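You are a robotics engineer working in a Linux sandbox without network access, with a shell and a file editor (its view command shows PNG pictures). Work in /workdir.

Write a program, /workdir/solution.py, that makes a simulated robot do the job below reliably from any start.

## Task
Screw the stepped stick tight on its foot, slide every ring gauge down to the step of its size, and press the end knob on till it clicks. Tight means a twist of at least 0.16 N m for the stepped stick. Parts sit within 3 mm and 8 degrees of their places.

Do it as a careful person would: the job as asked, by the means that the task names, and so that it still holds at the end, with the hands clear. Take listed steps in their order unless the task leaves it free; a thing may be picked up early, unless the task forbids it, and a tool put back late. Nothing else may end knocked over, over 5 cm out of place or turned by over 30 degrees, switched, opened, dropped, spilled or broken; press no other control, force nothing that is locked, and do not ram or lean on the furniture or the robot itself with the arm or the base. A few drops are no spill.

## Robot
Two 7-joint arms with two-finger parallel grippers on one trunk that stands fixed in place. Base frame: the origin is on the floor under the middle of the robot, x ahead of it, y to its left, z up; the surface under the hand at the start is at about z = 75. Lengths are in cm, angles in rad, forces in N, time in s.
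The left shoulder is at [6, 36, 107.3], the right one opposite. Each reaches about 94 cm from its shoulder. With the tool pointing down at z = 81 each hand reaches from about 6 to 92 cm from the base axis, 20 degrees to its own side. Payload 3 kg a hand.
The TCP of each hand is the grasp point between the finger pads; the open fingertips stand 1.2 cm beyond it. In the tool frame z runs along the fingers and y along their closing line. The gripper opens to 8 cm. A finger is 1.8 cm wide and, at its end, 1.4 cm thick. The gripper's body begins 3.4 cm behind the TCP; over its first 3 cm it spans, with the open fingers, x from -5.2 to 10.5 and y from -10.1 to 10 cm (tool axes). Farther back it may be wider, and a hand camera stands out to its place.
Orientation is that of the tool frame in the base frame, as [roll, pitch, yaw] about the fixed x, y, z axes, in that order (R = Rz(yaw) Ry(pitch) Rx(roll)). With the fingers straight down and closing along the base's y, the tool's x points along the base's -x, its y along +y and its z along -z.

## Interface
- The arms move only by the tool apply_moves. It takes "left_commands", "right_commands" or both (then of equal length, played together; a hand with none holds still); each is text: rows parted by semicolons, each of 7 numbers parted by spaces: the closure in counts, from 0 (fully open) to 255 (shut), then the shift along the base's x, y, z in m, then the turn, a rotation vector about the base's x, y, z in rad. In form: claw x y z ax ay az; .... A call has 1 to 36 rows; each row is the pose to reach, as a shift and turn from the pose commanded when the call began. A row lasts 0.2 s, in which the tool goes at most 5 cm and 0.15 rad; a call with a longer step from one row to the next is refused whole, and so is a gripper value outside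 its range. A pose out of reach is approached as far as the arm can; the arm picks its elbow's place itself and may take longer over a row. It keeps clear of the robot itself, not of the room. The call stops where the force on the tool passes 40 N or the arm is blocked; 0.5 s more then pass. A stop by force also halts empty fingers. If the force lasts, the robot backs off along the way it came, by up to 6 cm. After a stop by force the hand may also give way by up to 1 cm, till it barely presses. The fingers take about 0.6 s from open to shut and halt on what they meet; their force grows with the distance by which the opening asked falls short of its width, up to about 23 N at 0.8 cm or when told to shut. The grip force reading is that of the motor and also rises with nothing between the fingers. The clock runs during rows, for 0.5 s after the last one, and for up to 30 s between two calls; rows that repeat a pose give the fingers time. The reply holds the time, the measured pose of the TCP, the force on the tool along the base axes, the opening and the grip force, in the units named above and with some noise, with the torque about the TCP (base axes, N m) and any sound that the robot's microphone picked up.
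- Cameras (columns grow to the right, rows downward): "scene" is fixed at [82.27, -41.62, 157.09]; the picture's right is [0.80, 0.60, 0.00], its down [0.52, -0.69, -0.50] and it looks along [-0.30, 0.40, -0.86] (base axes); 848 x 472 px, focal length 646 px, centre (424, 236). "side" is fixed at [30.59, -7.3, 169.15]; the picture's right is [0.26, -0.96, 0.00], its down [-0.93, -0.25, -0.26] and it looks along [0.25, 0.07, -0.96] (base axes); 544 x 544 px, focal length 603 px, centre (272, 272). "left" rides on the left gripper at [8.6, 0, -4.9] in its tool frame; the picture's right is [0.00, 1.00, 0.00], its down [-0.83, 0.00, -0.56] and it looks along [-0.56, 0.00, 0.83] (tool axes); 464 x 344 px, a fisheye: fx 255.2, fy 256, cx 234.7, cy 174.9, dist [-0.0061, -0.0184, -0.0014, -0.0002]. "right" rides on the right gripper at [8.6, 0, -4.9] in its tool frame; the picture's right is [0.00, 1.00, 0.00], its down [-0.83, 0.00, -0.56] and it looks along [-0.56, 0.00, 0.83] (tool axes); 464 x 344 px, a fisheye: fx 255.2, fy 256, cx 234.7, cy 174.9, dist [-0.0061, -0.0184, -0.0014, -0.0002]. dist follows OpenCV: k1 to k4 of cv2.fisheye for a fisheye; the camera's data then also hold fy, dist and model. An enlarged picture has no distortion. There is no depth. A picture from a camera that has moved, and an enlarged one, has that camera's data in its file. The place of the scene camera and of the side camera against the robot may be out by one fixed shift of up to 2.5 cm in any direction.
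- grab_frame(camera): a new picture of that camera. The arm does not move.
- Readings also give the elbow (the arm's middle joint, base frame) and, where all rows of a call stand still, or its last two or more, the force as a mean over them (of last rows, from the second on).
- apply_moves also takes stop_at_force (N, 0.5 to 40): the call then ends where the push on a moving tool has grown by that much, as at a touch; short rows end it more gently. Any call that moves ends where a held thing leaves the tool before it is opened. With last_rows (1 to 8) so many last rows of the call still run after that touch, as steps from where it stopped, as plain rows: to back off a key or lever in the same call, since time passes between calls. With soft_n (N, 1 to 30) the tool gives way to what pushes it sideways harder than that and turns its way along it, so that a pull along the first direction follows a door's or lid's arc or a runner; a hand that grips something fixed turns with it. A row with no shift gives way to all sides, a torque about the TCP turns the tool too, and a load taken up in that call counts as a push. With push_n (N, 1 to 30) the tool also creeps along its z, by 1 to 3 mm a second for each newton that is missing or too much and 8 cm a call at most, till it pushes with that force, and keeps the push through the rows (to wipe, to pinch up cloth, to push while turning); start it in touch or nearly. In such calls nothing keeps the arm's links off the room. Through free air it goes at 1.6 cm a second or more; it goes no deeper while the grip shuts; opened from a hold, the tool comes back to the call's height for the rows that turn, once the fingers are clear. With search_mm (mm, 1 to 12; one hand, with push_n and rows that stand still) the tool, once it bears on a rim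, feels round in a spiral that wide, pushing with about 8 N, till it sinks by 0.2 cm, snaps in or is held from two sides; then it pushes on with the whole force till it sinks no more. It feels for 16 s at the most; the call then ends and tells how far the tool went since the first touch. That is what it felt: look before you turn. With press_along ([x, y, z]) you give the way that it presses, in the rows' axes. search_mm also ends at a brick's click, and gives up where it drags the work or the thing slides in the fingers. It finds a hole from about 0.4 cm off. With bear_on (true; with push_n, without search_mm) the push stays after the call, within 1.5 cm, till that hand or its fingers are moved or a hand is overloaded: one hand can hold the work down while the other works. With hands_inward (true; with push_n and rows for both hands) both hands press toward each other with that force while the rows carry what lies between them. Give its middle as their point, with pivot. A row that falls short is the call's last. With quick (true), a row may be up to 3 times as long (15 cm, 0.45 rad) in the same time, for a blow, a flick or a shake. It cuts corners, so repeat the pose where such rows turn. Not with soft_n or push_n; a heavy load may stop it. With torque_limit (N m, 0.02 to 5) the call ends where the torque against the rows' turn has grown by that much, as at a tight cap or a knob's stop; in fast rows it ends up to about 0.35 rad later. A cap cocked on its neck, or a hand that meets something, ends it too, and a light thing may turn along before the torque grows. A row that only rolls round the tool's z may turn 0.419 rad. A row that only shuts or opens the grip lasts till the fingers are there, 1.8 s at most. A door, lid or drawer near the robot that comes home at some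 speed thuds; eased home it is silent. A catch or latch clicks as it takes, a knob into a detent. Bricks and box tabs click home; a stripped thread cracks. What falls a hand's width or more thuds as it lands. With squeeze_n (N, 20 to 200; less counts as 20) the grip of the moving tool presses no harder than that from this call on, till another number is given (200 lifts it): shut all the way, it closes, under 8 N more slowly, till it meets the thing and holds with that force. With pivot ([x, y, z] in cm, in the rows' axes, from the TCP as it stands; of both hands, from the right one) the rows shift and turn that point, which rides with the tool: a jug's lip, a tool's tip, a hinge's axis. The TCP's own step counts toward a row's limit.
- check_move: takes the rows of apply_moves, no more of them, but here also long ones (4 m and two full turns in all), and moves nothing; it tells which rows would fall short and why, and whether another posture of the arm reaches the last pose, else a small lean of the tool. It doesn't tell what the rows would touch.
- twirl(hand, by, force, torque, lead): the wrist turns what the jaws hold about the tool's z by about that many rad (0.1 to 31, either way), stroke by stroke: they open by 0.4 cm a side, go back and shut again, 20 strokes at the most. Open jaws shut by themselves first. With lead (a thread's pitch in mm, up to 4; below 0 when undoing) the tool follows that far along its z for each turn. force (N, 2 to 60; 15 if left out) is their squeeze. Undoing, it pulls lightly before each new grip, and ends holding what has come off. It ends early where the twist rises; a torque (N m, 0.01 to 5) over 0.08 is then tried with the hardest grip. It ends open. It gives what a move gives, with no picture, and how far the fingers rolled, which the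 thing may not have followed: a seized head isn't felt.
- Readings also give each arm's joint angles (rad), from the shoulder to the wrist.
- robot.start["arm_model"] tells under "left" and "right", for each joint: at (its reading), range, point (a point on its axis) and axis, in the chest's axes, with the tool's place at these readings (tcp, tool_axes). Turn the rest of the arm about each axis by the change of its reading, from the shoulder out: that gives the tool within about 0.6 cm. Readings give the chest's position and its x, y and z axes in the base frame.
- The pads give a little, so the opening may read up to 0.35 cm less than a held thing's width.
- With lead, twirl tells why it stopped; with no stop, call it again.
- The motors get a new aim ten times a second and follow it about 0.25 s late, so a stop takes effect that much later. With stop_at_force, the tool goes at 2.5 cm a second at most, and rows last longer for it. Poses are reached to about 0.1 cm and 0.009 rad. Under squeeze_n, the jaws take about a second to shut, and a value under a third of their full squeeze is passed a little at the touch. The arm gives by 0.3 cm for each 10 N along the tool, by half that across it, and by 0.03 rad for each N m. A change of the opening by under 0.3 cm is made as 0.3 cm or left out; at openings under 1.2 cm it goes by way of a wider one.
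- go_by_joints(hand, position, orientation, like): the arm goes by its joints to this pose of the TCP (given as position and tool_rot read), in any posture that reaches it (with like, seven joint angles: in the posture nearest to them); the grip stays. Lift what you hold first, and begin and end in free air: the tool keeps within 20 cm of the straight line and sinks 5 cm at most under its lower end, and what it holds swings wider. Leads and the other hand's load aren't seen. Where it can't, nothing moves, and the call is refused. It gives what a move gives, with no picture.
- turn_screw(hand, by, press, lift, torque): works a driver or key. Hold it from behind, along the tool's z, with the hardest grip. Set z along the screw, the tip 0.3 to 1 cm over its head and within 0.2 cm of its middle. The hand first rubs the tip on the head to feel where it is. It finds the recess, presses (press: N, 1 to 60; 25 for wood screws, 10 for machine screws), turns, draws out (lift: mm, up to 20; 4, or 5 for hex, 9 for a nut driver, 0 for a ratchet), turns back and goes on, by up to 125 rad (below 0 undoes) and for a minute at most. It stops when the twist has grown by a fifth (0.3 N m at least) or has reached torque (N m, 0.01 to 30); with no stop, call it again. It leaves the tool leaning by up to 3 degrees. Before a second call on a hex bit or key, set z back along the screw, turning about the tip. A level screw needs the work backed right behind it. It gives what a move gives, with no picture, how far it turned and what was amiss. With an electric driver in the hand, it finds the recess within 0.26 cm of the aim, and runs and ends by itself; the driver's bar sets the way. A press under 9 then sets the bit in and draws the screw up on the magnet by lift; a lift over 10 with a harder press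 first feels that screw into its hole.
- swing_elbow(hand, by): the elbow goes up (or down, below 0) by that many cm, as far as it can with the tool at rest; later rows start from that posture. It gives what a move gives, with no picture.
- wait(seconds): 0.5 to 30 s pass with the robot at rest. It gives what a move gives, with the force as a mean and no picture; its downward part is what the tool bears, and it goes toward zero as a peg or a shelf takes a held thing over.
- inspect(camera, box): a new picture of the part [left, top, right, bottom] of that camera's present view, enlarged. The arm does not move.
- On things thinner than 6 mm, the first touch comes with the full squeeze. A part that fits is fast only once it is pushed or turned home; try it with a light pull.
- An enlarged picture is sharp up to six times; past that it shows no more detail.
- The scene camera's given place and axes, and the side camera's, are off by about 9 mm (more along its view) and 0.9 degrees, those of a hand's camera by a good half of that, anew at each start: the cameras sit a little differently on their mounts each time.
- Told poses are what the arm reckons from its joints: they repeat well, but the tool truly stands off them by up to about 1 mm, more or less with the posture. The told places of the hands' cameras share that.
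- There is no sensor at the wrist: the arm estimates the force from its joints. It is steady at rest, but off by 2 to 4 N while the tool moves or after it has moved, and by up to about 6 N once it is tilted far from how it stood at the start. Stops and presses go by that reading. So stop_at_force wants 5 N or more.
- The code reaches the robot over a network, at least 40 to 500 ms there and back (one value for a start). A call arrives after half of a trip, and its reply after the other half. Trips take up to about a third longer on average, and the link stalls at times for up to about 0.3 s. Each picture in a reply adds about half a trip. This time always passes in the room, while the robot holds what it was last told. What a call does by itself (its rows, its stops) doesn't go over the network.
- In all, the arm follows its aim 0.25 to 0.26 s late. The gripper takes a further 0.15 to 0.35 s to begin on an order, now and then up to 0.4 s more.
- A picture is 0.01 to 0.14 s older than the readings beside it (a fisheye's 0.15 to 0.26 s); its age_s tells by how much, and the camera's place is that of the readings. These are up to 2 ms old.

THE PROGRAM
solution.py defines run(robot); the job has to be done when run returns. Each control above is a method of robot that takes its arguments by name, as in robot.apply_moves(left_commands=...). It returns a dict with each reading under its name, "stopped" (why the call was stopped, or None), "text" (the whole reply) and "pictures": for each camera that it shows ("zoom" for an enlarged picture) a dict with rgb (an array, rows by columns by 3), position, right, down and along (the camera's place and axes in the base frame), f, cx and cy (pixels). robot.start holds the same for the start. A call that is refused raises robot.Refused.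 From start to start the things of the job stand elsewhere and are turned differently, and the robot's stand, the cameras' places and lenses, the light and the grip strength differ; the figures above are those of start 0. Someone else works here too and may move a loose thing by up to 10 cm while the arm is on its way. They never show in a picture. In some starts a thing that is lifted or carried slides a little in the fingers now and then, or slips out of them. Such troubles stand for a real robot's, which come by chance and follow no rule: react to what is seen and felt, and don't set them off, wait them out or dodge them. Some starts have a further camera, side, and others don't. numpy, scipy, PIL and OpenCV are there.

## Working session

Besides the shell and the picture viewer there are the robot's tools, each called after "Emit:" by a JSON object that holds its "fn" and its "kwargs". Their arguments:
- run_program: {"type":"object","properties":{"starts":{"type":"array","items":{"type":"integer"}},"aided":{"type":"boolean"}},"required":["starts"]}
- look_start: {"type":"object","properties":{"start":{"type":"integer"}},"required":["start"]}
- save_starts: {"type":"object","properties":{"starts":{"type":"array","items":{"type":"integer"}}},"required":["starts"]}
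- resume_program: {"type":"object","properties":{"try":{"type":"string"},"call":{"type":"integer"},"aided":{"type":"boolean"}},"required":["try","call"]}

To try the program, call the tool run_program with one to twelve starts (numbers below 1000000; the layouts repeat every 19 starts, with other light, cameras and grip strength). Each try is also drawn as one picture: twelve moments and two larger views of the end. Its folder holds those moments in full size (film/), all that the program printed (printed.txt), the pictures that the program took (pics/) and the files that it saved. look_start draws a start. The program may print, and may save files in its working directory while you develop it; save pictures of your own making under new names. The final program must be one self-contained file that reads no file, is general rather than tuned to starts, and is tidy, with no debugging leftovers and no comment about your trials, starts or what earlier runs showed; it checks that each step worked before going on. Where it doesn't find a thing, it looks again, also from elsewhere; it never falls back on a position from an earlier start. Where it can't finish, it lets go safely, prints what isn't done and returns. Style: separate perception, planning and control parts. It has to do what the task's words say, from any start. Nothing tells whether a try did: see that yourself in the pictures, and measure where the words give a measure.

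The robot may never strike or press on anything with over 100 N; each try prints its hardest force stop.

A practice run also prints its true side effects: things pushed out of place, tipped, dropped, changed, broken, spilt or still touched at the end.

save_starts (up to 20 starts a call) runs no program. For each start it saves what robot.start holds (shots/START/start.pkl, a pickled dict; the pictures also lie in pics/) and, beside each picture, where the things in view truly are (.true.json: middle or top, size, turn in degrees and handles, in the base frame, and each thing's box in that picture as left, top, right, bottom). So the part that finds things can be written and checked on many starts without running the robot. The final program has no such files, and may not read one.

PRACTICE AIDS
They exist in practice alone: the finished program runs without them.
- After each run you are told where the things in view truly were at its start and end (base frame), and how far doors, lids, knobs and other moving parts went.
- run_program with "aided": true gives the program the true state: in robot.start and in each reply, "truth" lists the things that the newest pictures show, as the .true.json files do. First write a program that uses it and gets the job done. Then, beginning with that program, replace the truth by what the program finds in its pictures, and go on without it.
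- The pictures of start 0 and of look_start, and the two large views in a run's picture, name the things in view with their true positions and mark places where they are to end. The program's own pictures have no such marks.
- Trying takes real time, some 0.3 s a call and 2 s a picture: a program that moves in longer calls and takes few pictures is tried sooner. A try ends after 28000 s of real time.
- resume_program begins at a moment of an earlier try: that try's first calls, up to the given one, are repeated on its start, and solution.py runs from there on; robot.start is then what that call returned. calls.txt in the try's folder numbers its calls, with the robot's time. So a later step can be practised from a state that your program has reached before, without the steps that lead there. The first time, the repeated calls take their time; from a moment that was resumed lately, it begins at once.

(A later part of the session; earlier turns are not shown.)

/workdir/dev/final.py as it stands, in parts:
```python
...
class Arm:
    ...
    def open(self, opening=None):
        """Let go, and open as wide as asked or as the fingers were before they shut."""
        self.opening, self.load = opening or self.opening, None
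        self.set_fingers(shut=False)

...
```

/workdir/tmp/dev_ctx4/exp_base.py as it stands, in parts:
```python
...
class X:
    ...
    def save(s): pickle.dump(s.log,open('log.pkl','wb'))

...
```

Emit:
{"fn": "run_program", "kwargs": {"starts": [418009,418010,418011,418018]}}

```text
start 418009: the program ran to its end; ended at 770 s after 363 calls; force stops 0; side effects: none; picture: runs/079_start418009/film.png
truly, at the start (base frame, cm): blue ring gauge middle [57.8, 11.0, 75.4], turned 10.0 degrees; orange ring gauge middle [46.7, 14.9, 75.4], turned 23.0 degrees; green ring gauge middle [62.6, -13.3, 76.4], turned 179.0 degrees; purple ring gauge middle [47.0, -12.6, 75.4], turned -149.0 degrees; yellow ring gauge middle [75.1, 10.0, 75.4], turned 127.0 degrees; red ring gauge middle [69.7, 6.1, 76.4], turned 162.0 degrees; teal ring gauge middle [73.7, -13.2, 76.4], turned 113.0 degrees; stepped stick middle [68.1, 30.3, 76.7], turned 102.0 degrees; end knob middle [46.0, 2.0, 75.9], turned 0.0 degrees; stick board middle [68.6, 24.4, 76.0], turned -70.0 degrees; crucible middle [64.6, 43.3, 76.8], turned -80.0 degrees; crucible carriage middle [55.0, 43.0, 75.9], turned -93.0 degrees; gauge board middle [68.8, -10.4, 75.8], turned -98.0 degrees; gauge leaflet middle [89.6, 1.8, 88.3], turned -88.0 degrees; plaster flask middle [64.5, 52.0, 78.3], turned -90.0 degrees; flask chock middle [64.5, 52.0, 76.2], turned -90.0 degrees
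truly, at the end (base frame, cm): blue ring gauge middle [65.5, 6.5, 78.9], turned -1.0 degrees; orange ring gauge middle [65.5, 6.5, 80.4], turned 11.0 degrees; green ring gauge middle [65.5, 6.5, 82.0], turned 127.0 degrees; purple ring gauge middle [65.5, 6.5, 83.6], turned -108.0 degrees; yellow ring gauge middle [65.5, 6.5, 85.2], turned 123.0 degrees; red ring gauge middle [65.5, 6.5, 86.8], turned -173.0 degrees; teal ring gauge middle [65.5, 6.5, 88.4], turned -168.0 degrees; stepped stick middle [65.5, 6.5, 83.6], turned 151.0 degrees; end knob middle [65.5, 6.5, 90.6], turned 0.0 degrees; crucible carriage middle [55.0, 43.0, 75.9], turned -93.0 degrees
Done: the stick is tight, and the rings and the knob are on.

start 418010: the program ran to its end; ended at 898 s after 415 calls; force stops 0; side effects: none; picture: runs/079_start418010/film.png
truly, at the start (base frame, cm): blue ring gauge middle [68.4, -27.0, 75.4], turned 154.0 degrees; orange ring gauge middle [55.4, -18.2, 75.4], turned 14.0 degrees; green ring gauge middle [65.5, 7.8, 76.0], turned 116.0 degrees; purple ring gauge middle [74.6, 2.1, 75.4], turned 135.0 degrees; yellow ring gauge middle [55.8, 11.4, 75.4], turned 127.0 degrees; red ring gauge middle [78.5, -14.5, 75.4], turned -41.0 degrees; teal ring gauge middle [55.9, 7.1, 75.4], turned 30.0 degrees; stepped stick middle [68.3, 20.3, 76.2], turned -167.0 degrees; end knob middle [81.2, -5.7, 75.9], turned -38.0 degrees; stick board middle [60.0, 25.6, 76.0], turned -68.0 degrees; crucible carriage middle [60.0, 43.0, 75.9], turned -93.0 degrees; crucible middle [69.6, 43.3, 76.8], turned -80.0 degrees; gauge board middle [68.5, -10.5, 75.8], turned -90.0 degrees; flask cradle middle [60.0, 51.5, 76.3], turned -86.0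 degrees; plaster flask middle [69.5, 52.0, 78.3], turned -90.0 degrees; flask chock middle [69.5, 52.0, 76.2], turned -90.0 degrees
truly, at the end (base frame, cm): blue ring gauge middle [70.5, 6.5, 78.9], turned 124.0 degrees; orange ring gauge middle [70.5, 6.5, 80.4], turned -32.0 degrees; green ring gauge middle [70.5, 6.5, 82.0], turned 115.0 degrees; purple ring gauge middle [70.5, 6.5, 83.6], turned 175.0 degrees; yellow ring gauge middle [70.5, 6.5, 85.2], turned 90.0 degrees; red ring gauge middle [70.5, 6.5, 86.8], turned -21.0 degrees; teal ring gauge middle [70.5, 6.5, 88.4], turned -10.0 degrees; stepped stick middle [70.5, 6.5, 83.6], turned -29.0 degrees; end knob middle [70.5, 6.5, 90.6], turned -39.0 degrees
Done: the stick is tight, and the rings and the knob are on.

start 418011: the program ran to its end; ended at 904 s after 373 calls; force stops 0; side effects: none; picture: runs/079_start418011/film.png
truly, at the start (base frame, cm): blue ring gauge middle [56.6, 11.9, 75.4], turned 97.0 degrees; orange ring gauge middle [70.7, -0.9, 75.4], turned -119.0 degrees; green ring gauge middle [50.8, -11.6, 75.4], turned -39.0 degrees; purple ring gauge middle [49.5, 7.6, 75.4], turned -99.0 degrees; yellow ring gauge middle [57.1, 5.5, 75.4], turned -103.0 degrees; red ring gauge middle [72.4, -6.1, 75.9], turned -158.0 degrees; teal ring gauge middle [57.3, -25.2, 75.4], turned 38.0 degrees; stepped stick middle [43.9, 25.7, 76.7], turned 170.0 degrees; end knob middle [63.9, 25.2, 75.9], turned -95.0 degrees; stick board middle [55.4, 24.1, 76.0], turned -91.0 degrees; gauge board middle [63.5, -10.5, 75.8], turned -90.0 degrees; crucible carriage middle [55.0, 43.0, 75.9], turned -93.0 degrees; crucible middle [64.6, 43.3, 76.8], turned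 -80.0 degrees; flask cradle middle [55.0, 51.5, 76.3], turned -86.0 degrees; plaster flask middle [64.5, 52.0, 78.3], turned -90.0 degrees; flask chock middle [64.5, 52.0, 76.2], turned -90.0 degrees
truly, at the end (base frame, cm): blue ring gauge middle [65.5, 6.5, 78.9], turned 87.0 degrees; orange ring gauge middle [65.5, 6.5, 80.4], turned -123.0 degrees; green ring gauge middle [65.5, 6.5, 82.0], turned 9.0 degrees; purple ring gauge middle [65.5, 6.5, 83.6], turned -120.0 degrees; yellow ring gauge middle [65.5, 6.5, 85.2], turned -125.0 degrees; red ring gauge middle [65.5, 6.5, 86.8], turned -165.0 degrees; teal ring gauge middle [65.5, 6.5, 88.4], turned -2.0 degrees; stepped stick middle [65.5, 6.5, 83.6], turned -13.0 degrees; end knob middle [65.5, 6.5, 90.6], turned 141.0 degrees; crucible carriage middle [55.0, 43.0, 75.9], turned -93.0 degrees
Done: the stick is tight, and the rings and the knob are on.

start 418018: the program ran to its end; ended at 961 s after 392 calls; force stops 0; side effects: none; picture: runs/079_start418018/film.png
truly, at the start (base frame, cm): blue ring gauge middle [52.9, -27.1, 75.4], turned 31.0 degrees; orange ring gauge middle [79.5, 1.6, 75.4], turned 4.0 degrees; green ring gauge middle [65.3, -16.9, 76.4], turned 29.0 degrees; purple ring gauge middle [59.1, -5.3, 75.4], turned -164.0 degrees; yellow ring gauge middle [75.4, -31.8, 76.4], turned -156.0 degrees; red ring gauge middle [64.6, -0.4, 75.4], turned 105.0 degrees; teal ring gauge middle [72.8, -40.8, 75.4], turned -94.0 degrees; stepped stick middle [74.0, -7.7, 77.2], turned -38.0 degrees; end knob middle [67.6, -5.6, 76.9], turned 27.0 degrees; stick board middle [68.5, 8.5, 76.0], turned -90.0 degrees; crucible carriage middle [60.0, 28.0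, 75.9], turned -93.0 degrees; gauge board middle [71.4, -24.1, 75.8], turned -98.0 degrees; crucible middle [69.6, 28.3, 76.8], turned -80.0 degrees
truly, at the end (base frame, cm): blue ring gauge middle [70.5, -8.5, 78.9], turned -29.0 degrees; orange ring gauge middle [70.5, -8.5, 80.4], turned 7.0 degrees; green ring gauge middle [70.5, -8.5, 82.0], turned 54.0 degrees; purple ring gauge middle [70.5, -8.5, 83.6], turned -155.0 degrees; yellow ring gauge middle [70.5, -8.5, 85.2], turned 166.0 degrees; red ring gauge middle [70.5, -8.5, 86.8], turned 115.0 degrees; teal ring gauge middle [70.5, -8.5, 88.4], turned -114.0 degrees; stepped stick middle [70.5, -8.5, 83.6], turned -47.0 degrees; end knob middle [70.5, -8.5, 90.6], turned 28.0 degrees
Done: the stick is tight, and the rings and the knob are on.
```

```bash
cd /workdir; md5sum solution.py dev/candidate_E.py; wc -l solution.py
```

```text
e9b30cd33c40c5145c1907492e80db3b  solution.py
e9b30cd33c40c5145c1907492e80db3b  dev/candidate_E.py
2379 solution.py
```

Emit:
{"fn": "run_program", "kwargs": {"starts": [418008,418012,418014,418015]}}

```text
start 418008: the program ran to its end; ended at 937 s after 414 calls; force stops 0; side effects: none; picture: runs/080_start418008/film.png
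truly, at the start (base frame, cm): blue ring gauge middle [73.1, -27.4, 75.4], turned 6.0 degrees; orange ring gauge middle [76.0, 0.3, 75.4], turned -138.0 degrees; green ring gauge middle [54.0, -3.2, 75.4], turned -10.0 degrees; purple ring gauge middle [48.9, -27.2, 75.4], turned 62.0 degrees; yellow ring gauge middle [51.5, -9.4, 75.4], turned -133.0 degrees; red ring gauge middle [61.5, -31.3, 75.4], turned -23.0 degrees; teal ring gauge middle [73.4, 14.9, 75.4], turned -24.0 degrees; stepped stick middle [60.3, 16.0, 76.2], turned 49.0 degrees; end knob middle [49.9, 8.9, 76.9], turned 40.0 degrees; stick board middle [54.9, 9.5, 76.0], turned -119.0 degrees; crucible carriage middle [55.0, 38.0, 75.9], turned -93.0 degrees; gauge board middle [63.5, -15.5, 75.8], turned -90.0 degrees; crucible middle [64.6, 38.3, 76.8], turned -80.0 degrees; flask cradle middle [55.0, 46.5, 76.3], turned -86.0 degrees; plaster flask middle [64.5, 47.0, 78.3], turned -90.0 degrees; flask chock middle [64.5, 47.0, 76.2], turned -90.0 degrees
truly, at the end (base frame, cm): blue ring gauge middle [65.5, 1.5, 78.9], turned -44.0 degrees; orange ring gauge middle [65.5, 1.5, 80.4], turned -58.0 degrees; green ring gauge middle [65.5, 1.5, 82.0], turned 10.0 degrees; purple ring gauge middle [65.5, 1.5, 83.6], turned 34.0 degrees; yellow ring gauge middle [65.5, 1.5, 85.2], turned -101.0 degrees; red ring gauge middle [65.5, 1.5, 86.8], turned -85.0 degrees; teal ring gauge middle [65.5, 1.5, 88.4], turned 16.0 degrees; stepped stick middle [65.5, 1.5, 83.6], turned -81.0 degrees; end knob middle [65.5, 1.5, 90.6], turned 18.0 degrees; crucible carriage middle [55.0, 38.0, 75.9], turned -93.0 degrees
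Setback: the red ring gauge is not where it was.
Done: the stick is tight, and the rings and the knob are on.

start 418012: the program ran to its end; ended at 878 s after 449 calls; force stops 0; side effects: none; picture: runs/080_start418012/film.png
truly, at the start (base frame, cm): blue ring gauge middle [66.5, 6.3, 76.1], turned 175.0 degrees; orange ring gauge middle [50.0, 3.4, 75.4], turned 65.0 degrees; green ring gauge middle [59.2, 9.4, 75.4], turned 53.0 degrees; purple ring gauge middle [75.6, 0.2, 75.4], turned -164.0 degrees; yellow ring gauge middle [75.6, 6.7, 75.4], turned -48.0 degrees; red ring gauge middle [78.3, -13.9, 76.0], turned -149.0 degrees; teal ring gauge middle [47.2, -11.8, 75.4], turned -96.0 degrees; stepped stick middle [58.5, -9.0, 76.2], turned 39.0 degrees; end knob middle [52.7, 17.4, 75.9], turned 46.0 degrees; gauge board middle [68.7, -20.2, 75.8], turned -99.0 degrees; crucible carriage middle [55.0, 38.0, 75.9], turned -93.0 degrees; crucible middle [64.6, 38.3, 76.8], turned -80.0 degrees; stick board middle [63.5, 18.5, 76.0], turned -90.0 degrees; plaster flask middle [64.5, 47.0, 78.3], turned -90.0 degrees; flask cradle middle [55.0, 46.5, 76.3], turned -86.0 degrees; flask chock middle [64.5, 47.0, 76.2], turned -90.0 degrees
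truly, at the end (base frame, cm): blue ring gauge middle [65.5, 1.5, 78.9], turned 134.0 degrees; orange ring gauge middle [65.5, 1.5, 80.4], turned 37.0 degrees; green ring gauge middle [65.5, 1.5, 82.0], turned 32.0 degrees; purple ring gauge middle [65.5, 1.5, 83.6], turned -162.0 degrees; yellow ring gauge middle [65.5, 1.5, 85.2], turned -49.0 degrees; red ring gauge middle [65.5, 1.5, 86.8], turned -116.0 degrees; teal ring gauge middle [65.5, 1.5, 88.4], turned -55.0 degrees; stepped stick middle [65.5, 1.5, 83.6], turned -169.0 degrees; end knob middle [65.5, 1.5, 90.6], turned 47.0 degrees; crucible carriage middle [55.0, 38.0, 75.9], turned -93.0 degrees
Setback: the orange ring gauge is not where it was.
Done: the stick is tight, and the rings and the knob are on.

start 418014: the program ran to its end; ended at 953 s after 445 calls; force stops 0; side effects: none; picture: runs/080_start418014/film.png
truly, at the start (base frame, cm): blue ring gauge middle [59.9, -15.1, 75.4], turned -137.0 degrees; orange ring gauge middle [73.8, 8.1, 75.4], turned 38.0 degrees; green ring gauge middle [64.4, -6.5, 75.4], turned -60.0 degrees; purple ring gauge middle [79.9, -21.3, 76.4], turned -50.0 degrees; yellow ring gauge middle [67.7, -12.5, 76.0], turned 78.0 degrees; red ring gauge middle [65.7, 8.4, 75.4], turned 36.0 degrees; teal ring gauge middle [61.8, -0.4, 75.4], turned -94.0 degrees; stepped stick middle [79.5, 4.6, 76.7], turned -20.0 degrees; end knob middle [89.0, 10.6, 75.9], turned -109.0 degrees; stick board middle [73.5, 18.5, 76.0], turned -90.0 degrees; gauge board middle [76.4, -20.5, 75.8], turned -94.0 degrees; crucible carriage middle [65.0, 38.0, 75.9], turned -93.0 degrees; crucible middle [74.6, 38.3, 76.8], turned -80.0 degrees
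truly, at the end (base frame, cm): blue ring gauge middle [75.5, 1.5, 78.9], turned -174.0 degrees; orange ring gauge middle [75.5, 1.5, 80.4], turned 147.0 degrees; green ring gauge middle [75.5, 1.5, 82.0], turned -26.0 degrees; purple ring gauge middle [75.5, 1.5, 83.6], turned -25.0 degrees; yellow ring gauge middle [75.5, 1.5, 85.2], turned 85.0 degrees; red ring gauge middle [75.5, 1.5, 86.8], turned 4.0 degrees; teal ring gauge middle [75.5, 1.5, 88.4], turned -63.0 degrees; stepped stick middle [75.5, 1.5, 83.6], turned -47.0 degrees; end knob middle [75.5, 1.5, 90.6], turned -109.0 degrees
Setback: the orange ring gauge is not where it was.
Done: the stick is tight, and the rings and the knob are on.

start 418015: the program ran to its end; ended at 818 s after 368 calls; force stops 0; side effects: none; picture: runs/080_start418015/film.png
truly, at the start (base frame, cm): blue ring gauge middle [59.7, -1.8, 75.4], turned 92.0 degrees; orange ring gauge middle [64.7, -33.5, 76.3], turned -157.0 degrees; green ring gauge middle [57.3, -43.1, 75.4], turned 114.0 degrees; purple ring gauge middle [44.7, -22.7, 75.4], turned 125.0 degrees; yellow ring gauge middle [61.2, -16.2, 76.0], turned -110.0 degrees; red ring gauge middle [46.2, -3.8, 75.4], turned -151.0 degrees; teal ring gauge middle [75.8, -19.0, 75.4], turned 10.0 degrees; stepped stick middle [78.2, -3.9, 76.2], turned 147.0 degrees; end knob middle [72.4, -22.8, 75.9], turned 105.0 degrees; stick board middle [63.5, 8.5, 76.0], turned -90.0 degrees; gauge board middle [59.7, -24.9, 75.8], turned -92.0 degrees; crucible middle [64.6, 28.3, 76.8], turned -80.0 degrees; crucible carriage middle [55.0, 28.0, 75.9], turned -93.0 degrees; plaster flask middle [64.5, 37.0, 78.3], turned -90.0 degrees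; flask cradle middle [55.0, 36.5, 76.3], turned -86.0 degrees; flask chock middle [64.5, 37.0, 76.2], turned -90.0 degrees
truly, at the end (base frame, cm): blue ring gauge middle [65.5, -8.5, 78.9], turned 97.0 degrees; orange ring gauge middle [65.5, -8.5, 80.4], turned -66.0 degrees; green ring gauge middle [65.5, -8.5, 82.0], turned 134.0 degrees; purple ring gauge middle [65.5, -8.5, 83.6], turned 6.0 degrees; yellow ring gauge middle [65.5, -8.5, 85.2], turned -87.0 degrees; red ring gauge middle [65.5, -8.5, 86.8], turned -139.0 degrees; teal ring gauge middle [65.5, -8.5, 88.4], turned 20.0 degrees; stepped stick middle [65.5, -8.5, 83.6], turned 134.0 degrees; end knob middle [65.5, -8.5, 90.6], turned 115.0 degrees; flask cradle middle [55.0, 36.5, 76.3], turned -86.0 degrees
Done: the stick is tight, and the rings and the knob are on.
```

View /workdir/runs/080_start418008/film.png

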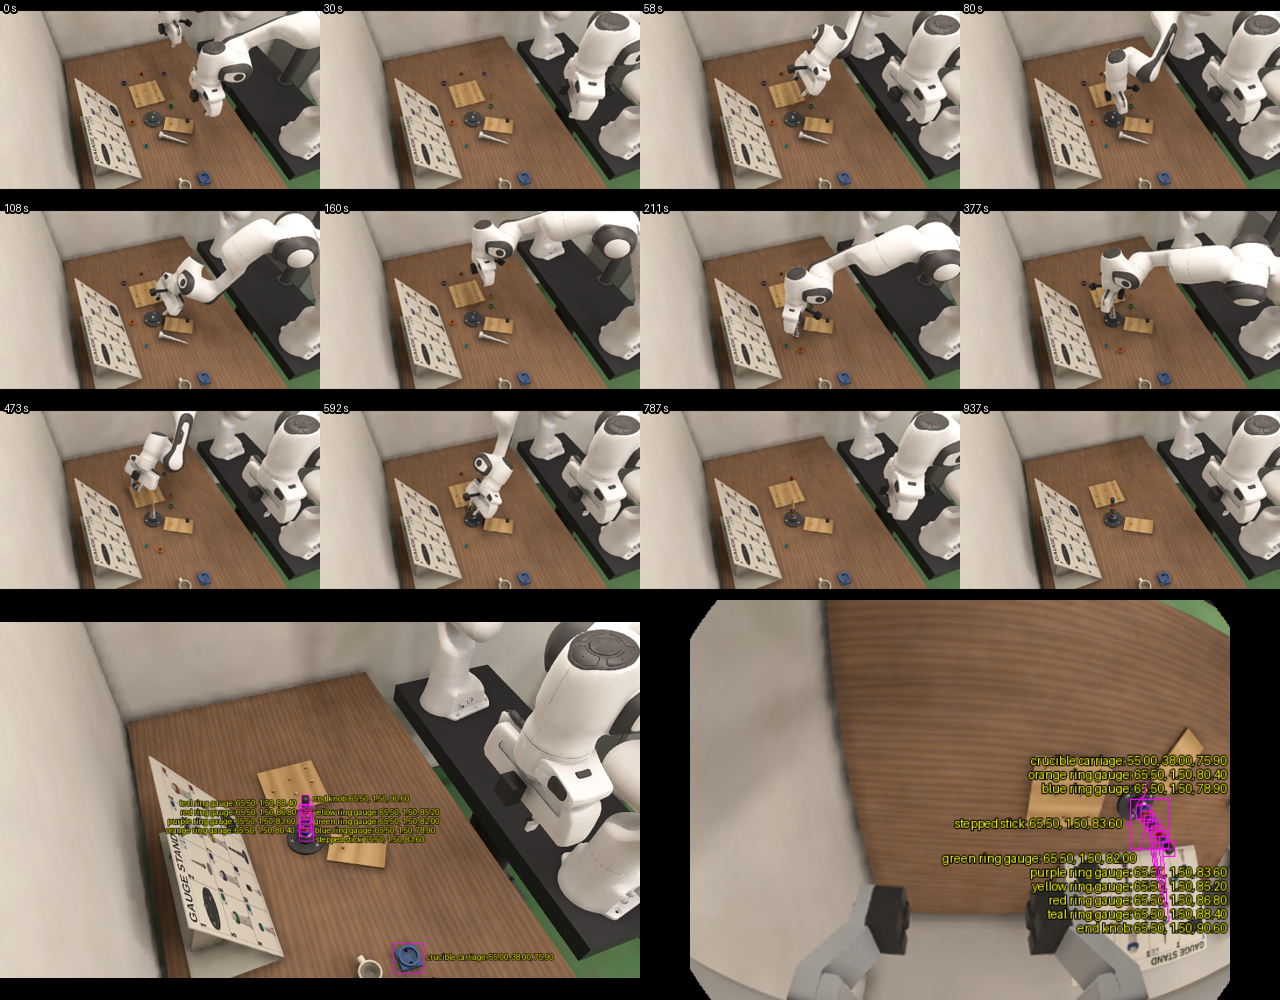

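View /workdir/runs/080_start418012/film.png

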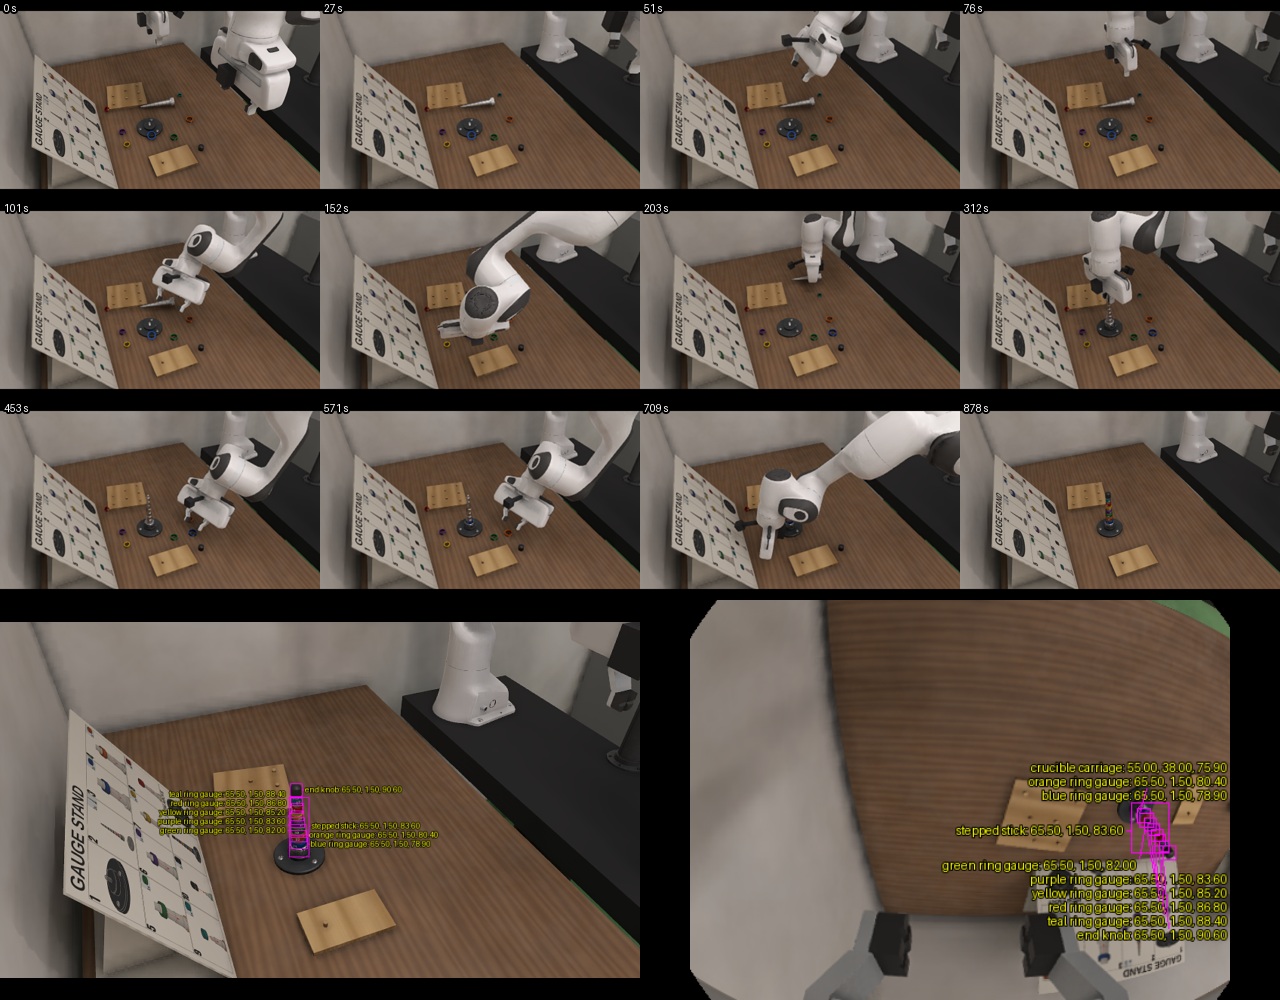

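View /workdir/runs/080_start418014/film.png

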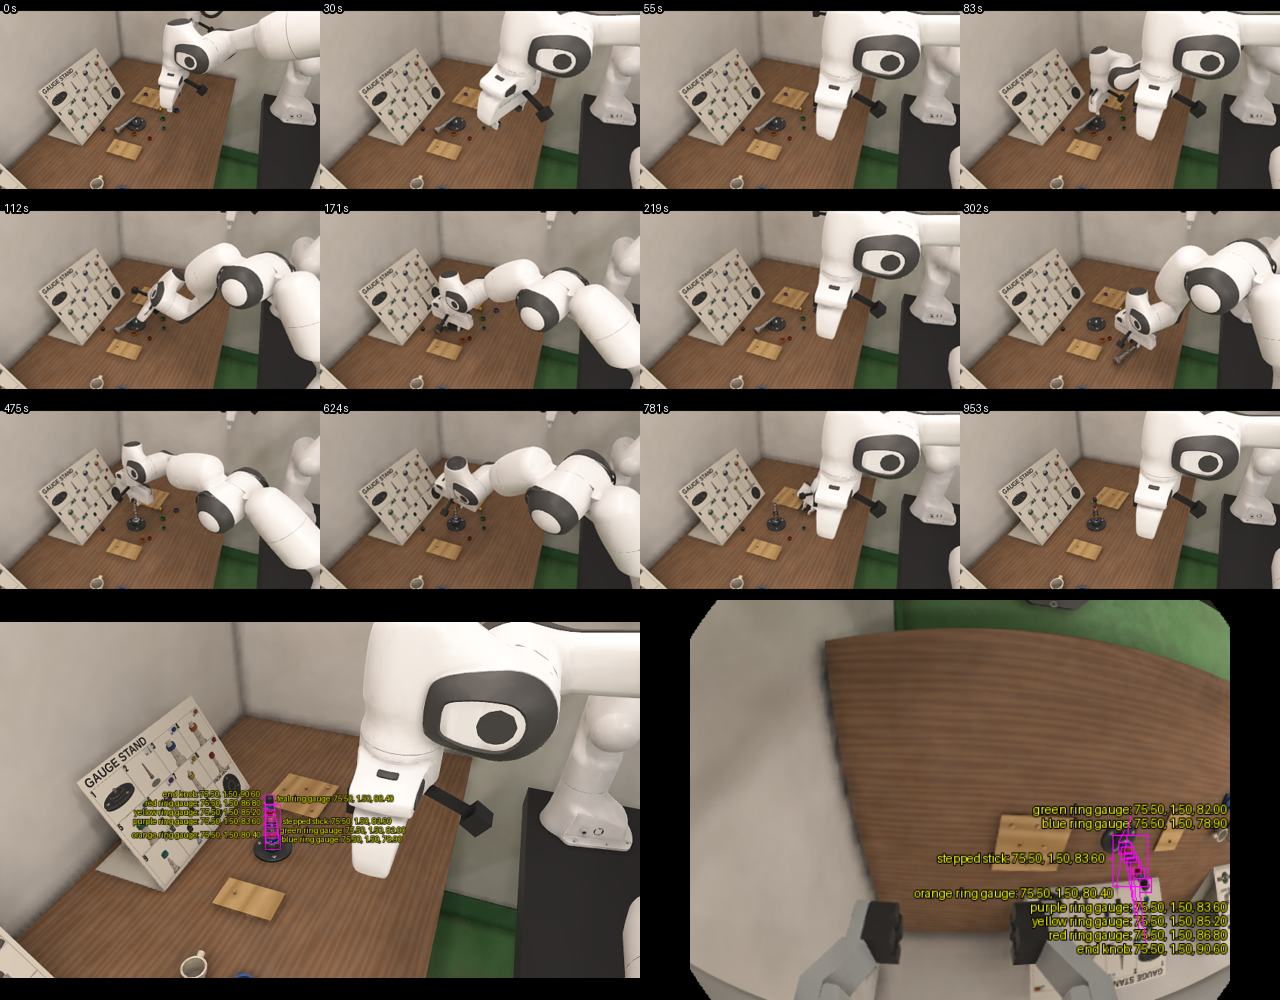

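View /workdir/runs/080_start418015/film.png

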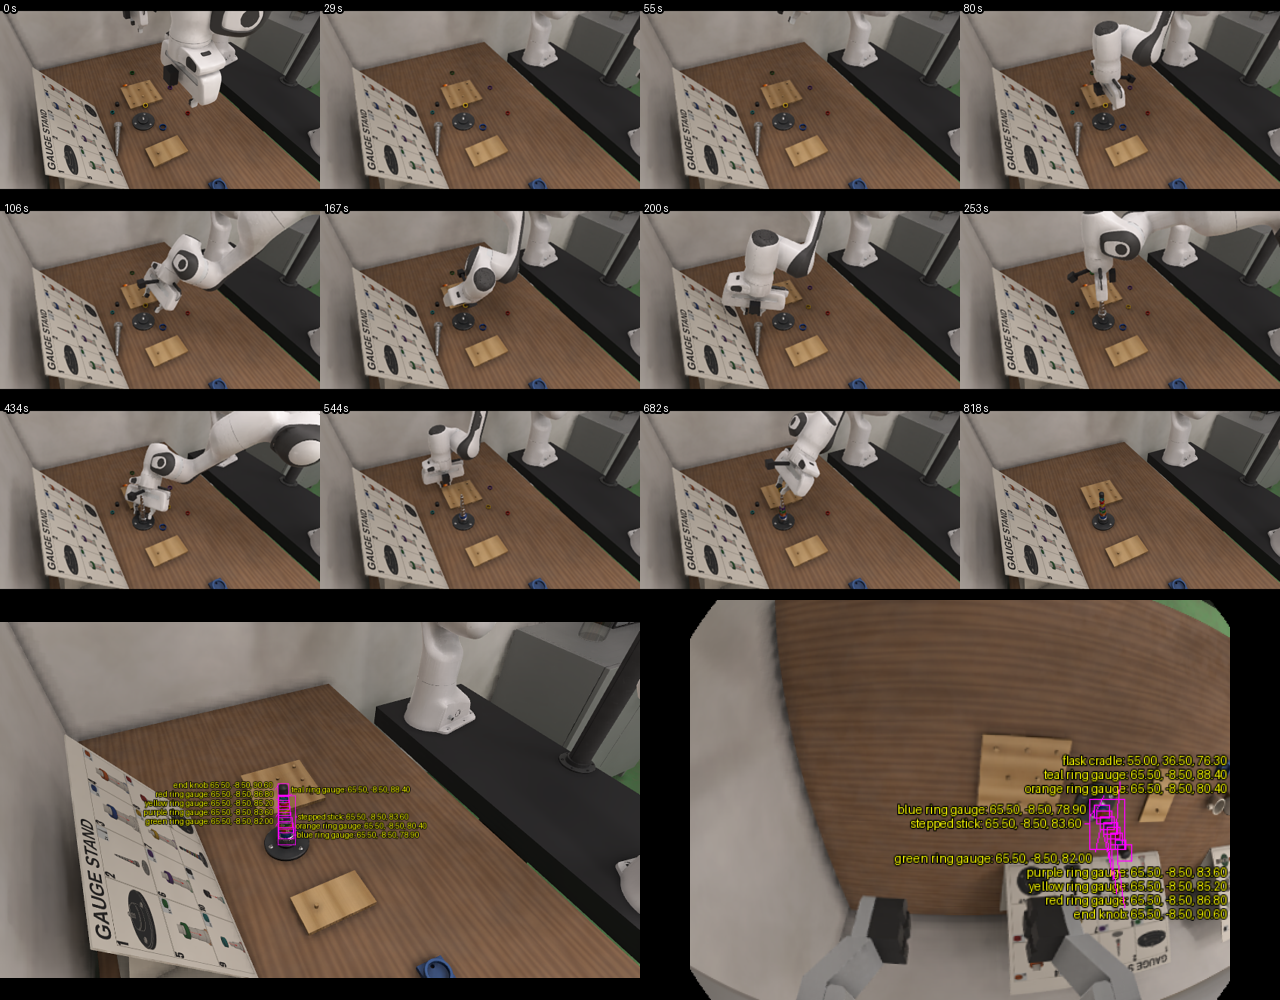

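```bash
cd /workdir; md5sum solution.py; ls -d runs/*start4180*; for d in runs/*start4180*; do echo "== $d"; cat $d/printed.txt; ls $d; done 2>&1 | head -150
```

```text
e9b30cd33c40c5145c1907492e80db3b  solution.py
runs/078_start418001
runs/078_start418003
runs/078_start418004
runs/078_start418007
runs/079_start418009
runs/079_start418010
runs/079_start418011
runs/079_start418018
runs/080_start418008
runs/080_start418012
runs/080_start418014
runs/080_start418015
== runs/078_start418001
Done: the stick is tight, and the rings and the knob are on.
calls.txt
film
film.png
pics
printed.txt
solution.py
== runs/078_start418003
Done: the stick is tight, and the rings and the knob are on.
calls.txt
film
film.png
pics
printed.txt
solution.py
== runs/078_start418004
Done: the stick is tight, and the rings and the knob are on.
calls.txt
film
film.png
pics
printed.txt
solution.py
== runs/078_start418007
Done: the stick is tight, and the rings and the knob are on.
calls.txt
film
film.png
pics
printed.txt
solution.py
== runs/079_start418009
Done: the stick is tight, and the rings and the knob are on.
calls.txt
film
film.png
pics
printed.txt
solution.py
== runs/079_start418010
Done: the stick is tight, and the rings and the knob are on.
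calls.txt
film
film.png
pics
printed.txt
solution.py
== runs/079_start418011
Done: the stick is tight, and the rings and the knob are on.
calls.txt
film
film.png
pics
printed.txt
solution.py
== runs/079_start418018
Done: the stick is tight, and the rings and the knob are on.
calls.txt
film
film.png
pics
printed.txt
solution.py
== runs/080_start418008
Setback: the red ring gauge is not where it was.
Done: the stick is tight, and the rings and the knob are on.
calls.txt
film
film.png
pics
printed.txt
solution.py
== runs/080_start418012
Setback: the orange ring gauge is not where it was.
Done: the stick is tight, and the rings and the knob are on.
calls.txt
film
film.png
pics
printed.txt
solution.py
== runs/080_start418014
Setback: the orange ring gauge is not where it was.
Done: the stick is tight, and the rings and the knob are on.
calls.txt
film
film.png
pics
printed.txt
solution.py
== runs/080_start418015
Done: the stick is tight, and the rings and the knob are on.
calls.txt
film
film.png
pics
printed.txt
solution.py
```

```bash
cd /workdir; grep -n "is not where it was" -B22 -A6 solution.py | head -120; for s in 418008 418012 418014; do d=runs/080_start$s; echo == $s; ls $d/film; ls $d/pics | wc -l; head -3 $d/calls.txt | cut -c1-200; grep -ci "thud" $d/calls.txt; done
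```

```text
2004-        part, share = find_on_stick(self.view_stand(), shape, scene.stand[0])
2005-        scene.stand = [other for other in scene.stand if other.shape is not shape]
2006-        if share > 0.25:
2007-            scene.stand.append(replace(scene.place_of(shape), origin=scene.foot.at(part.origin[2] - TABLE)))
2008-        return share > 0.25
2009-
2010-    def recheck_stand(self):
2011-        """After a setback the stick may have fallen off the stud, or a part may have dropped onto the stick."""
2012-        scene = self.scene
2013-        if self.tight:
2014-            self.look_on_stick(next((ring for ring in RINGS if scene.over_seat(ring) > SEATED), KNOB))
2015-            return
2016-        scene.stand = [scene.place_of(STICK)]
2017-        if stick_on_foot(self.view_stand(), scene) is None:
2018-            scene.stand = []
2019-
2020-    def look_again(self, arm, part):
2021-        """A close look at a loose part, which may have been moved; from two places if one leaves a doubt."""
2022-        radius, others, here = part.shape.length / 2 + 1.6, self.scene.parts(part.shape), arm.pose
2023-        views = [arm.picture_of(part.middle, radius)]
2024-        seen, share = find_again(part, views[0], others)
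2025-        if share < least_share(part.shape):
2026:            raise Setback(f"the {part.shape.name} is not where it was")
2027-        aside = here.shifted(3.0 * UP - 6.0 * level(here.swing_and_twist()[1]))
2028-        if needs_second_look(seen, share, self.scene.ground) and self.reach(arm, aside):
2029-            arm.rest()
2030-            views.append(arm.picture_of(seen.middle, radius))
2031-            self.go(arm, [here])
2032-            seen = best_of([fit_near(seen, views, self.scene.ground, others), (seen, least_share(seen.shape))])[0]
== 418008
00_0s.png
01_30s.png
02_58s.png
03_80s.png
04_108s.png
05_160s.png
06_211s.png
07_377s.png
08_473s.png
09_592s.png
10_787s.png
11_937s.png
226
1 0.2 s check_move
2 3.7 s apply_moves
3 3.9 s check_move
0
== 418012
00_0s.png
01_27s.png
02_51s.png
03_76s.png
04_101s.png
05_152s.png
06_203s.png
07_312s.png
08_453s.png
09_571s.png
10_709s.png
11_878s.png
250
1 0.1 s check_move
2 4.3 s apply_moves
3 5.3 s go_by_joints
0
== 418014
00_0s.png
01_30s.png
02_55s.png
03_83s.png
04_112s.png
05_171s.png
06_219s.png
07_302s.png
08_475s.png
09_624s.png
10_781s.png
11_953s.png
266
1 0.2 s check_move
2 3.5 s apply_moves
3 3.7 s check_move
0
```

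```bash
cd /workdir; for s in 418008 418012 418014; do d=runs/080_start$s; echo == $s; ls $d/pics | grep -v json | tr '\n' ' '; echo; done
```

```text
== 418008
000_left.png 000_right.png 000_scene.png 000_side.png 008_zoom.png 009_zoom.png 010_zoom.png 011_zoom.png 013_zoom.png 014_zoom.png 015_zoom.png 016_zoom.png 017_zoom.png 018_zoom.png 019_zoom.png 020_zoom.png 021_zoom.png 022_zoom.png 023_zoom.png 024_zoom.png 025_zoom.png 026_zoom.png 040_zoom.png 041_zoom.png 042_zoom.png 043_zoom.png 044_zoom.png 045_zoom.png 046_zoom.png 048_zoom.png 049_zoom.png 050_zoom.png 051_zoom.png 052_zoom.png 053_zoom.png 054_zoom.png 055_zoom.png 056_zoom.png 057_zoom.png 058_zoom.png 059_zoom.png 066_zoom.png 071_zoom.png 075_zoom.png 081_zoom.png 086_zoom.png 091_zoom.png 103_zoom.png 108_zoom.png 113_zoom.png 118_zoom.png 122_zoom.png 127_zoom.png 134_zoom.png 145_zoom.png 150_zoom.png 158_zoom.png 159_zoom.png 165_zoom.png 166_zoom.png 175_zoom.png 188_zoom.png 197_zoom.png 204_zoom.png 212_zoom.png 220_zoom.png 230_zoom.png 238_zoom.png 245_zoom.png 255_zoom.png 262_zoom.png 271_zoom.png 279_zoom.png 287_zoom.png 292_zoom.png 303_zoom.png 310_zoom.png 318_zoom.png 326_zoom.png 333_zoom.png 339_zoom.png 347_zoom.png 351_zoom.png 352_zoom.png 353_zoom.png 354_zoom.png 355_zoom.png 356_zoom.png 357_zoom.png 358_zoom.png 359_zoom.png 360_zoom.png 361_zoom.png 372_zoom.png 373_zoom.png 374_zoom.png 375_zoom.png 376_zoom.png 377_zoom.png 378_zoom.png 379_zoom.png 380_zoom.png 381_zoom.png 382_zoom.png 391_zoom.png 400_zoom.png 409_zoom.png 418_zoom.png 429_zoom.png 436_zoom.png 440_zoom.png 448_zoom.png 457_zoom.png 
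== 418012
000_left.png 000_right.png 000_scene.png 000_side.png 010_zoom.png 011_zoom.png 012_zoom.png 013_zoom.png 014_zoom.png 015_zoom.png 017_zoom.png 018_zoom.png 019_zoom.png 020_zoom.png 021_zoom.png 022_zoom.png 023_zoom.png 024_zoom.png 025_zoom.png 026_zoom.png 027_zoom.png 041_zoom.png 042_zoom.png 043_zoom.png 044_zoom.png 045_zoom.png 046_zoom.png 047_zoom.png 048_zoom.png 049_zoom.png 050_zoom.png 051_zoom.png 052_zoom.png 053_zoom.png 054_zoom.png 055_zoom.png 056_zoom.png 057_zoom.png 058_zoom.png 059_zoom.png 066_zoom.png 070_zoom.png 075_zoom.png 080_zoom.png 085_zoom.png 089_zoom.png 101_zoom.png 106_zoom.png 111_zoom.png 116_zoom.png 121_zoom.png 125_zoom.png 130_zoom.png 135_zoom.png 149_zoom.png 158_zoom.png 170_zoom.png 174_zoom.png 181_zoom.png 182_zoom.png 188_zoom.png 189_zoom.png 197_zoom.png 210_zoom.png 222_zoom.png 230_zoom.png 237_zoom.png 242_zoom.png 250_zoom.png 258_zoom.png 262_zoom.png 269_zoom.png 274_zoom.png 275_zoom.png 276_zoom.png 277_zoom.png 278_zoom.png 279_zoom.png 280_zoom.png 281_zoom.png 282_zoom.png 283_zoom.png 284_zoom.png 285_zoom.png 286_zoom.png 287_zoom.png 288_zoom.png 298_zoom.png 299_zoom.png 300_zoom.png 301_zoom.png 302_zoom.png 303_zoom.png 304_zoom.png 305_zoom.png 306_zoom.png 307_zoom.png 308_zoom.png 309_zoom.png 310_zoom.png 311_zoom.png 312_zoom.png 323_zoom.png 331_zoom.png 339_zoom.png 343_zoom.png 351_zoom.png 359_zoom.png 368_zoom.png 376_zoom.png 384_zoom.png 392_zoom.png 401_zoom.png 408_zoom.png 414_zoom.png 425_zoom.png 430_zoom.png 438_zoom.png 446_zoom.png 450_zoom.png 458_zoom.png 465_zoom.png 474_zoom.png 482_zoom.png 490_zoom.png 
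== 418014
000_left.png 000_right.png 000_scene.png 000_side.png 008_zoom.png 009_zoom.png 010_zoom.png 012_zoom.png 013_zoom.png 014_zoom.png 015_zoom.png 016_zoom.png 017_zoom.png 018_zoom.png 019_zoom.png 020_zoom.png 021_zoom.png 022_zoom.png 023_zoom.png 024_zoom.png 025_zoom.png 027_zoom.png 028_zoom.png 042_zoom.png 043_zoom.png 044_zoom.png 045_zoom.png 046_zoom.png 047_zoom.png 049_zoom.png 050_zoom.png 051_zoom.png 052_zoom.png 053_zoom.png 054_zoom.png 055_zoom.png 056_zoom.png 057_zoom.png 058_zoom.png 059_zoom.png 060_zoom.png 061_zoom.png 068_zoom.png 073_zoom.png 077_zoom.png 083_zoom.png 088_zoom.png 093_zoom.png 105_zoom.png 110_zoom.png 115_zoom.png 120_zoom.png 124_zoom.png 129_zoom.png 137_zoom.png 142_zoom.png 143_zoom.png 144_zoom.png 145_zoom.png 146_zoom.png 147_zoom.png 148_zoom.png 149_zoom.png 150_zoom.png 151_zoom.png 152_zoom.png 153_zoom.png 154_zoom.png 155_zoom.png 156_zoom.png 157_zoom.png 158_zoom.png 159_zoom.png 160_zoom.png 172_zoom.png 173_zoom.png 175_zoom.png 176_zoom.png 177_zoom.png 178_zoom.png 179_zoom.png 180_zoom.png 181_zoom.png 182_zoom.png 183_zoom.png 184_zoom.png 185_zoom.png 186_zoom.png 187_zoom.png 188_zoom.png 189_zoom.png 190_zoom.png 191_zoom.png 201_zoom.png 212_zoom.png 216_zoom.png 220_zoom.png 227_zoom.png 228_zoom.png 234_zoom.png 235_zoom.png 242_zoom.png 256_zoom.png 265_zoom.png 272_zoom.png 280_zoom.png 288_zoom.png 298_zoom.png 306_zoom.png 313_zoom.png 323_zoom.png 330_zoom.png 339_zoom.png 347_zoom.png 354_zoom.png 359_zoom.png 367_zoom.png 374_zoom.png 379_zoom.png 383_zoom.png 395_zoom.png 399_zoom.png 408_zoom.png 415_zoom.png 423_zoom.png 432_zoom.png 439_zoom.png 448_zoom.png 456_zoom.png 463_zoom.png 472_zoom.png 480_zoom.png 488_zoom.png 
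```

```bash
cd /workdir; python3 - <<'E'
from PIL import Image, ImageDraw
rows=[("418008",["05_160s","06_211s","09_592s","10_787s"]),("418012",["05_152s","06_203s","08_453s","09_571s"]),("418014",["04_112s","05_171s","06_219s","07_302s"])]
W,H=420,360
out=Image.new("RGB",(W*4,H*3))
for r,(s,fs) in enumerate(rows):
    for c,f in enumerate(fs):
        im=Image.open(f"runs/080_start{s}/film/{f}.png").convert("RGB")
        w,h=im.size
        im=im.crop((int(.28*w),int(.25*h),int(.72*w),int(.92*h))).resize((W,H),Image.LANCZOS)
        ImageDraw.Draw(im).text((4,4),s+" "+f,fill="white")
        out.paste(im,(c*W,r*H))
out.save("/tmp/moved_rings.png")
E
```

```text
(no output)
```

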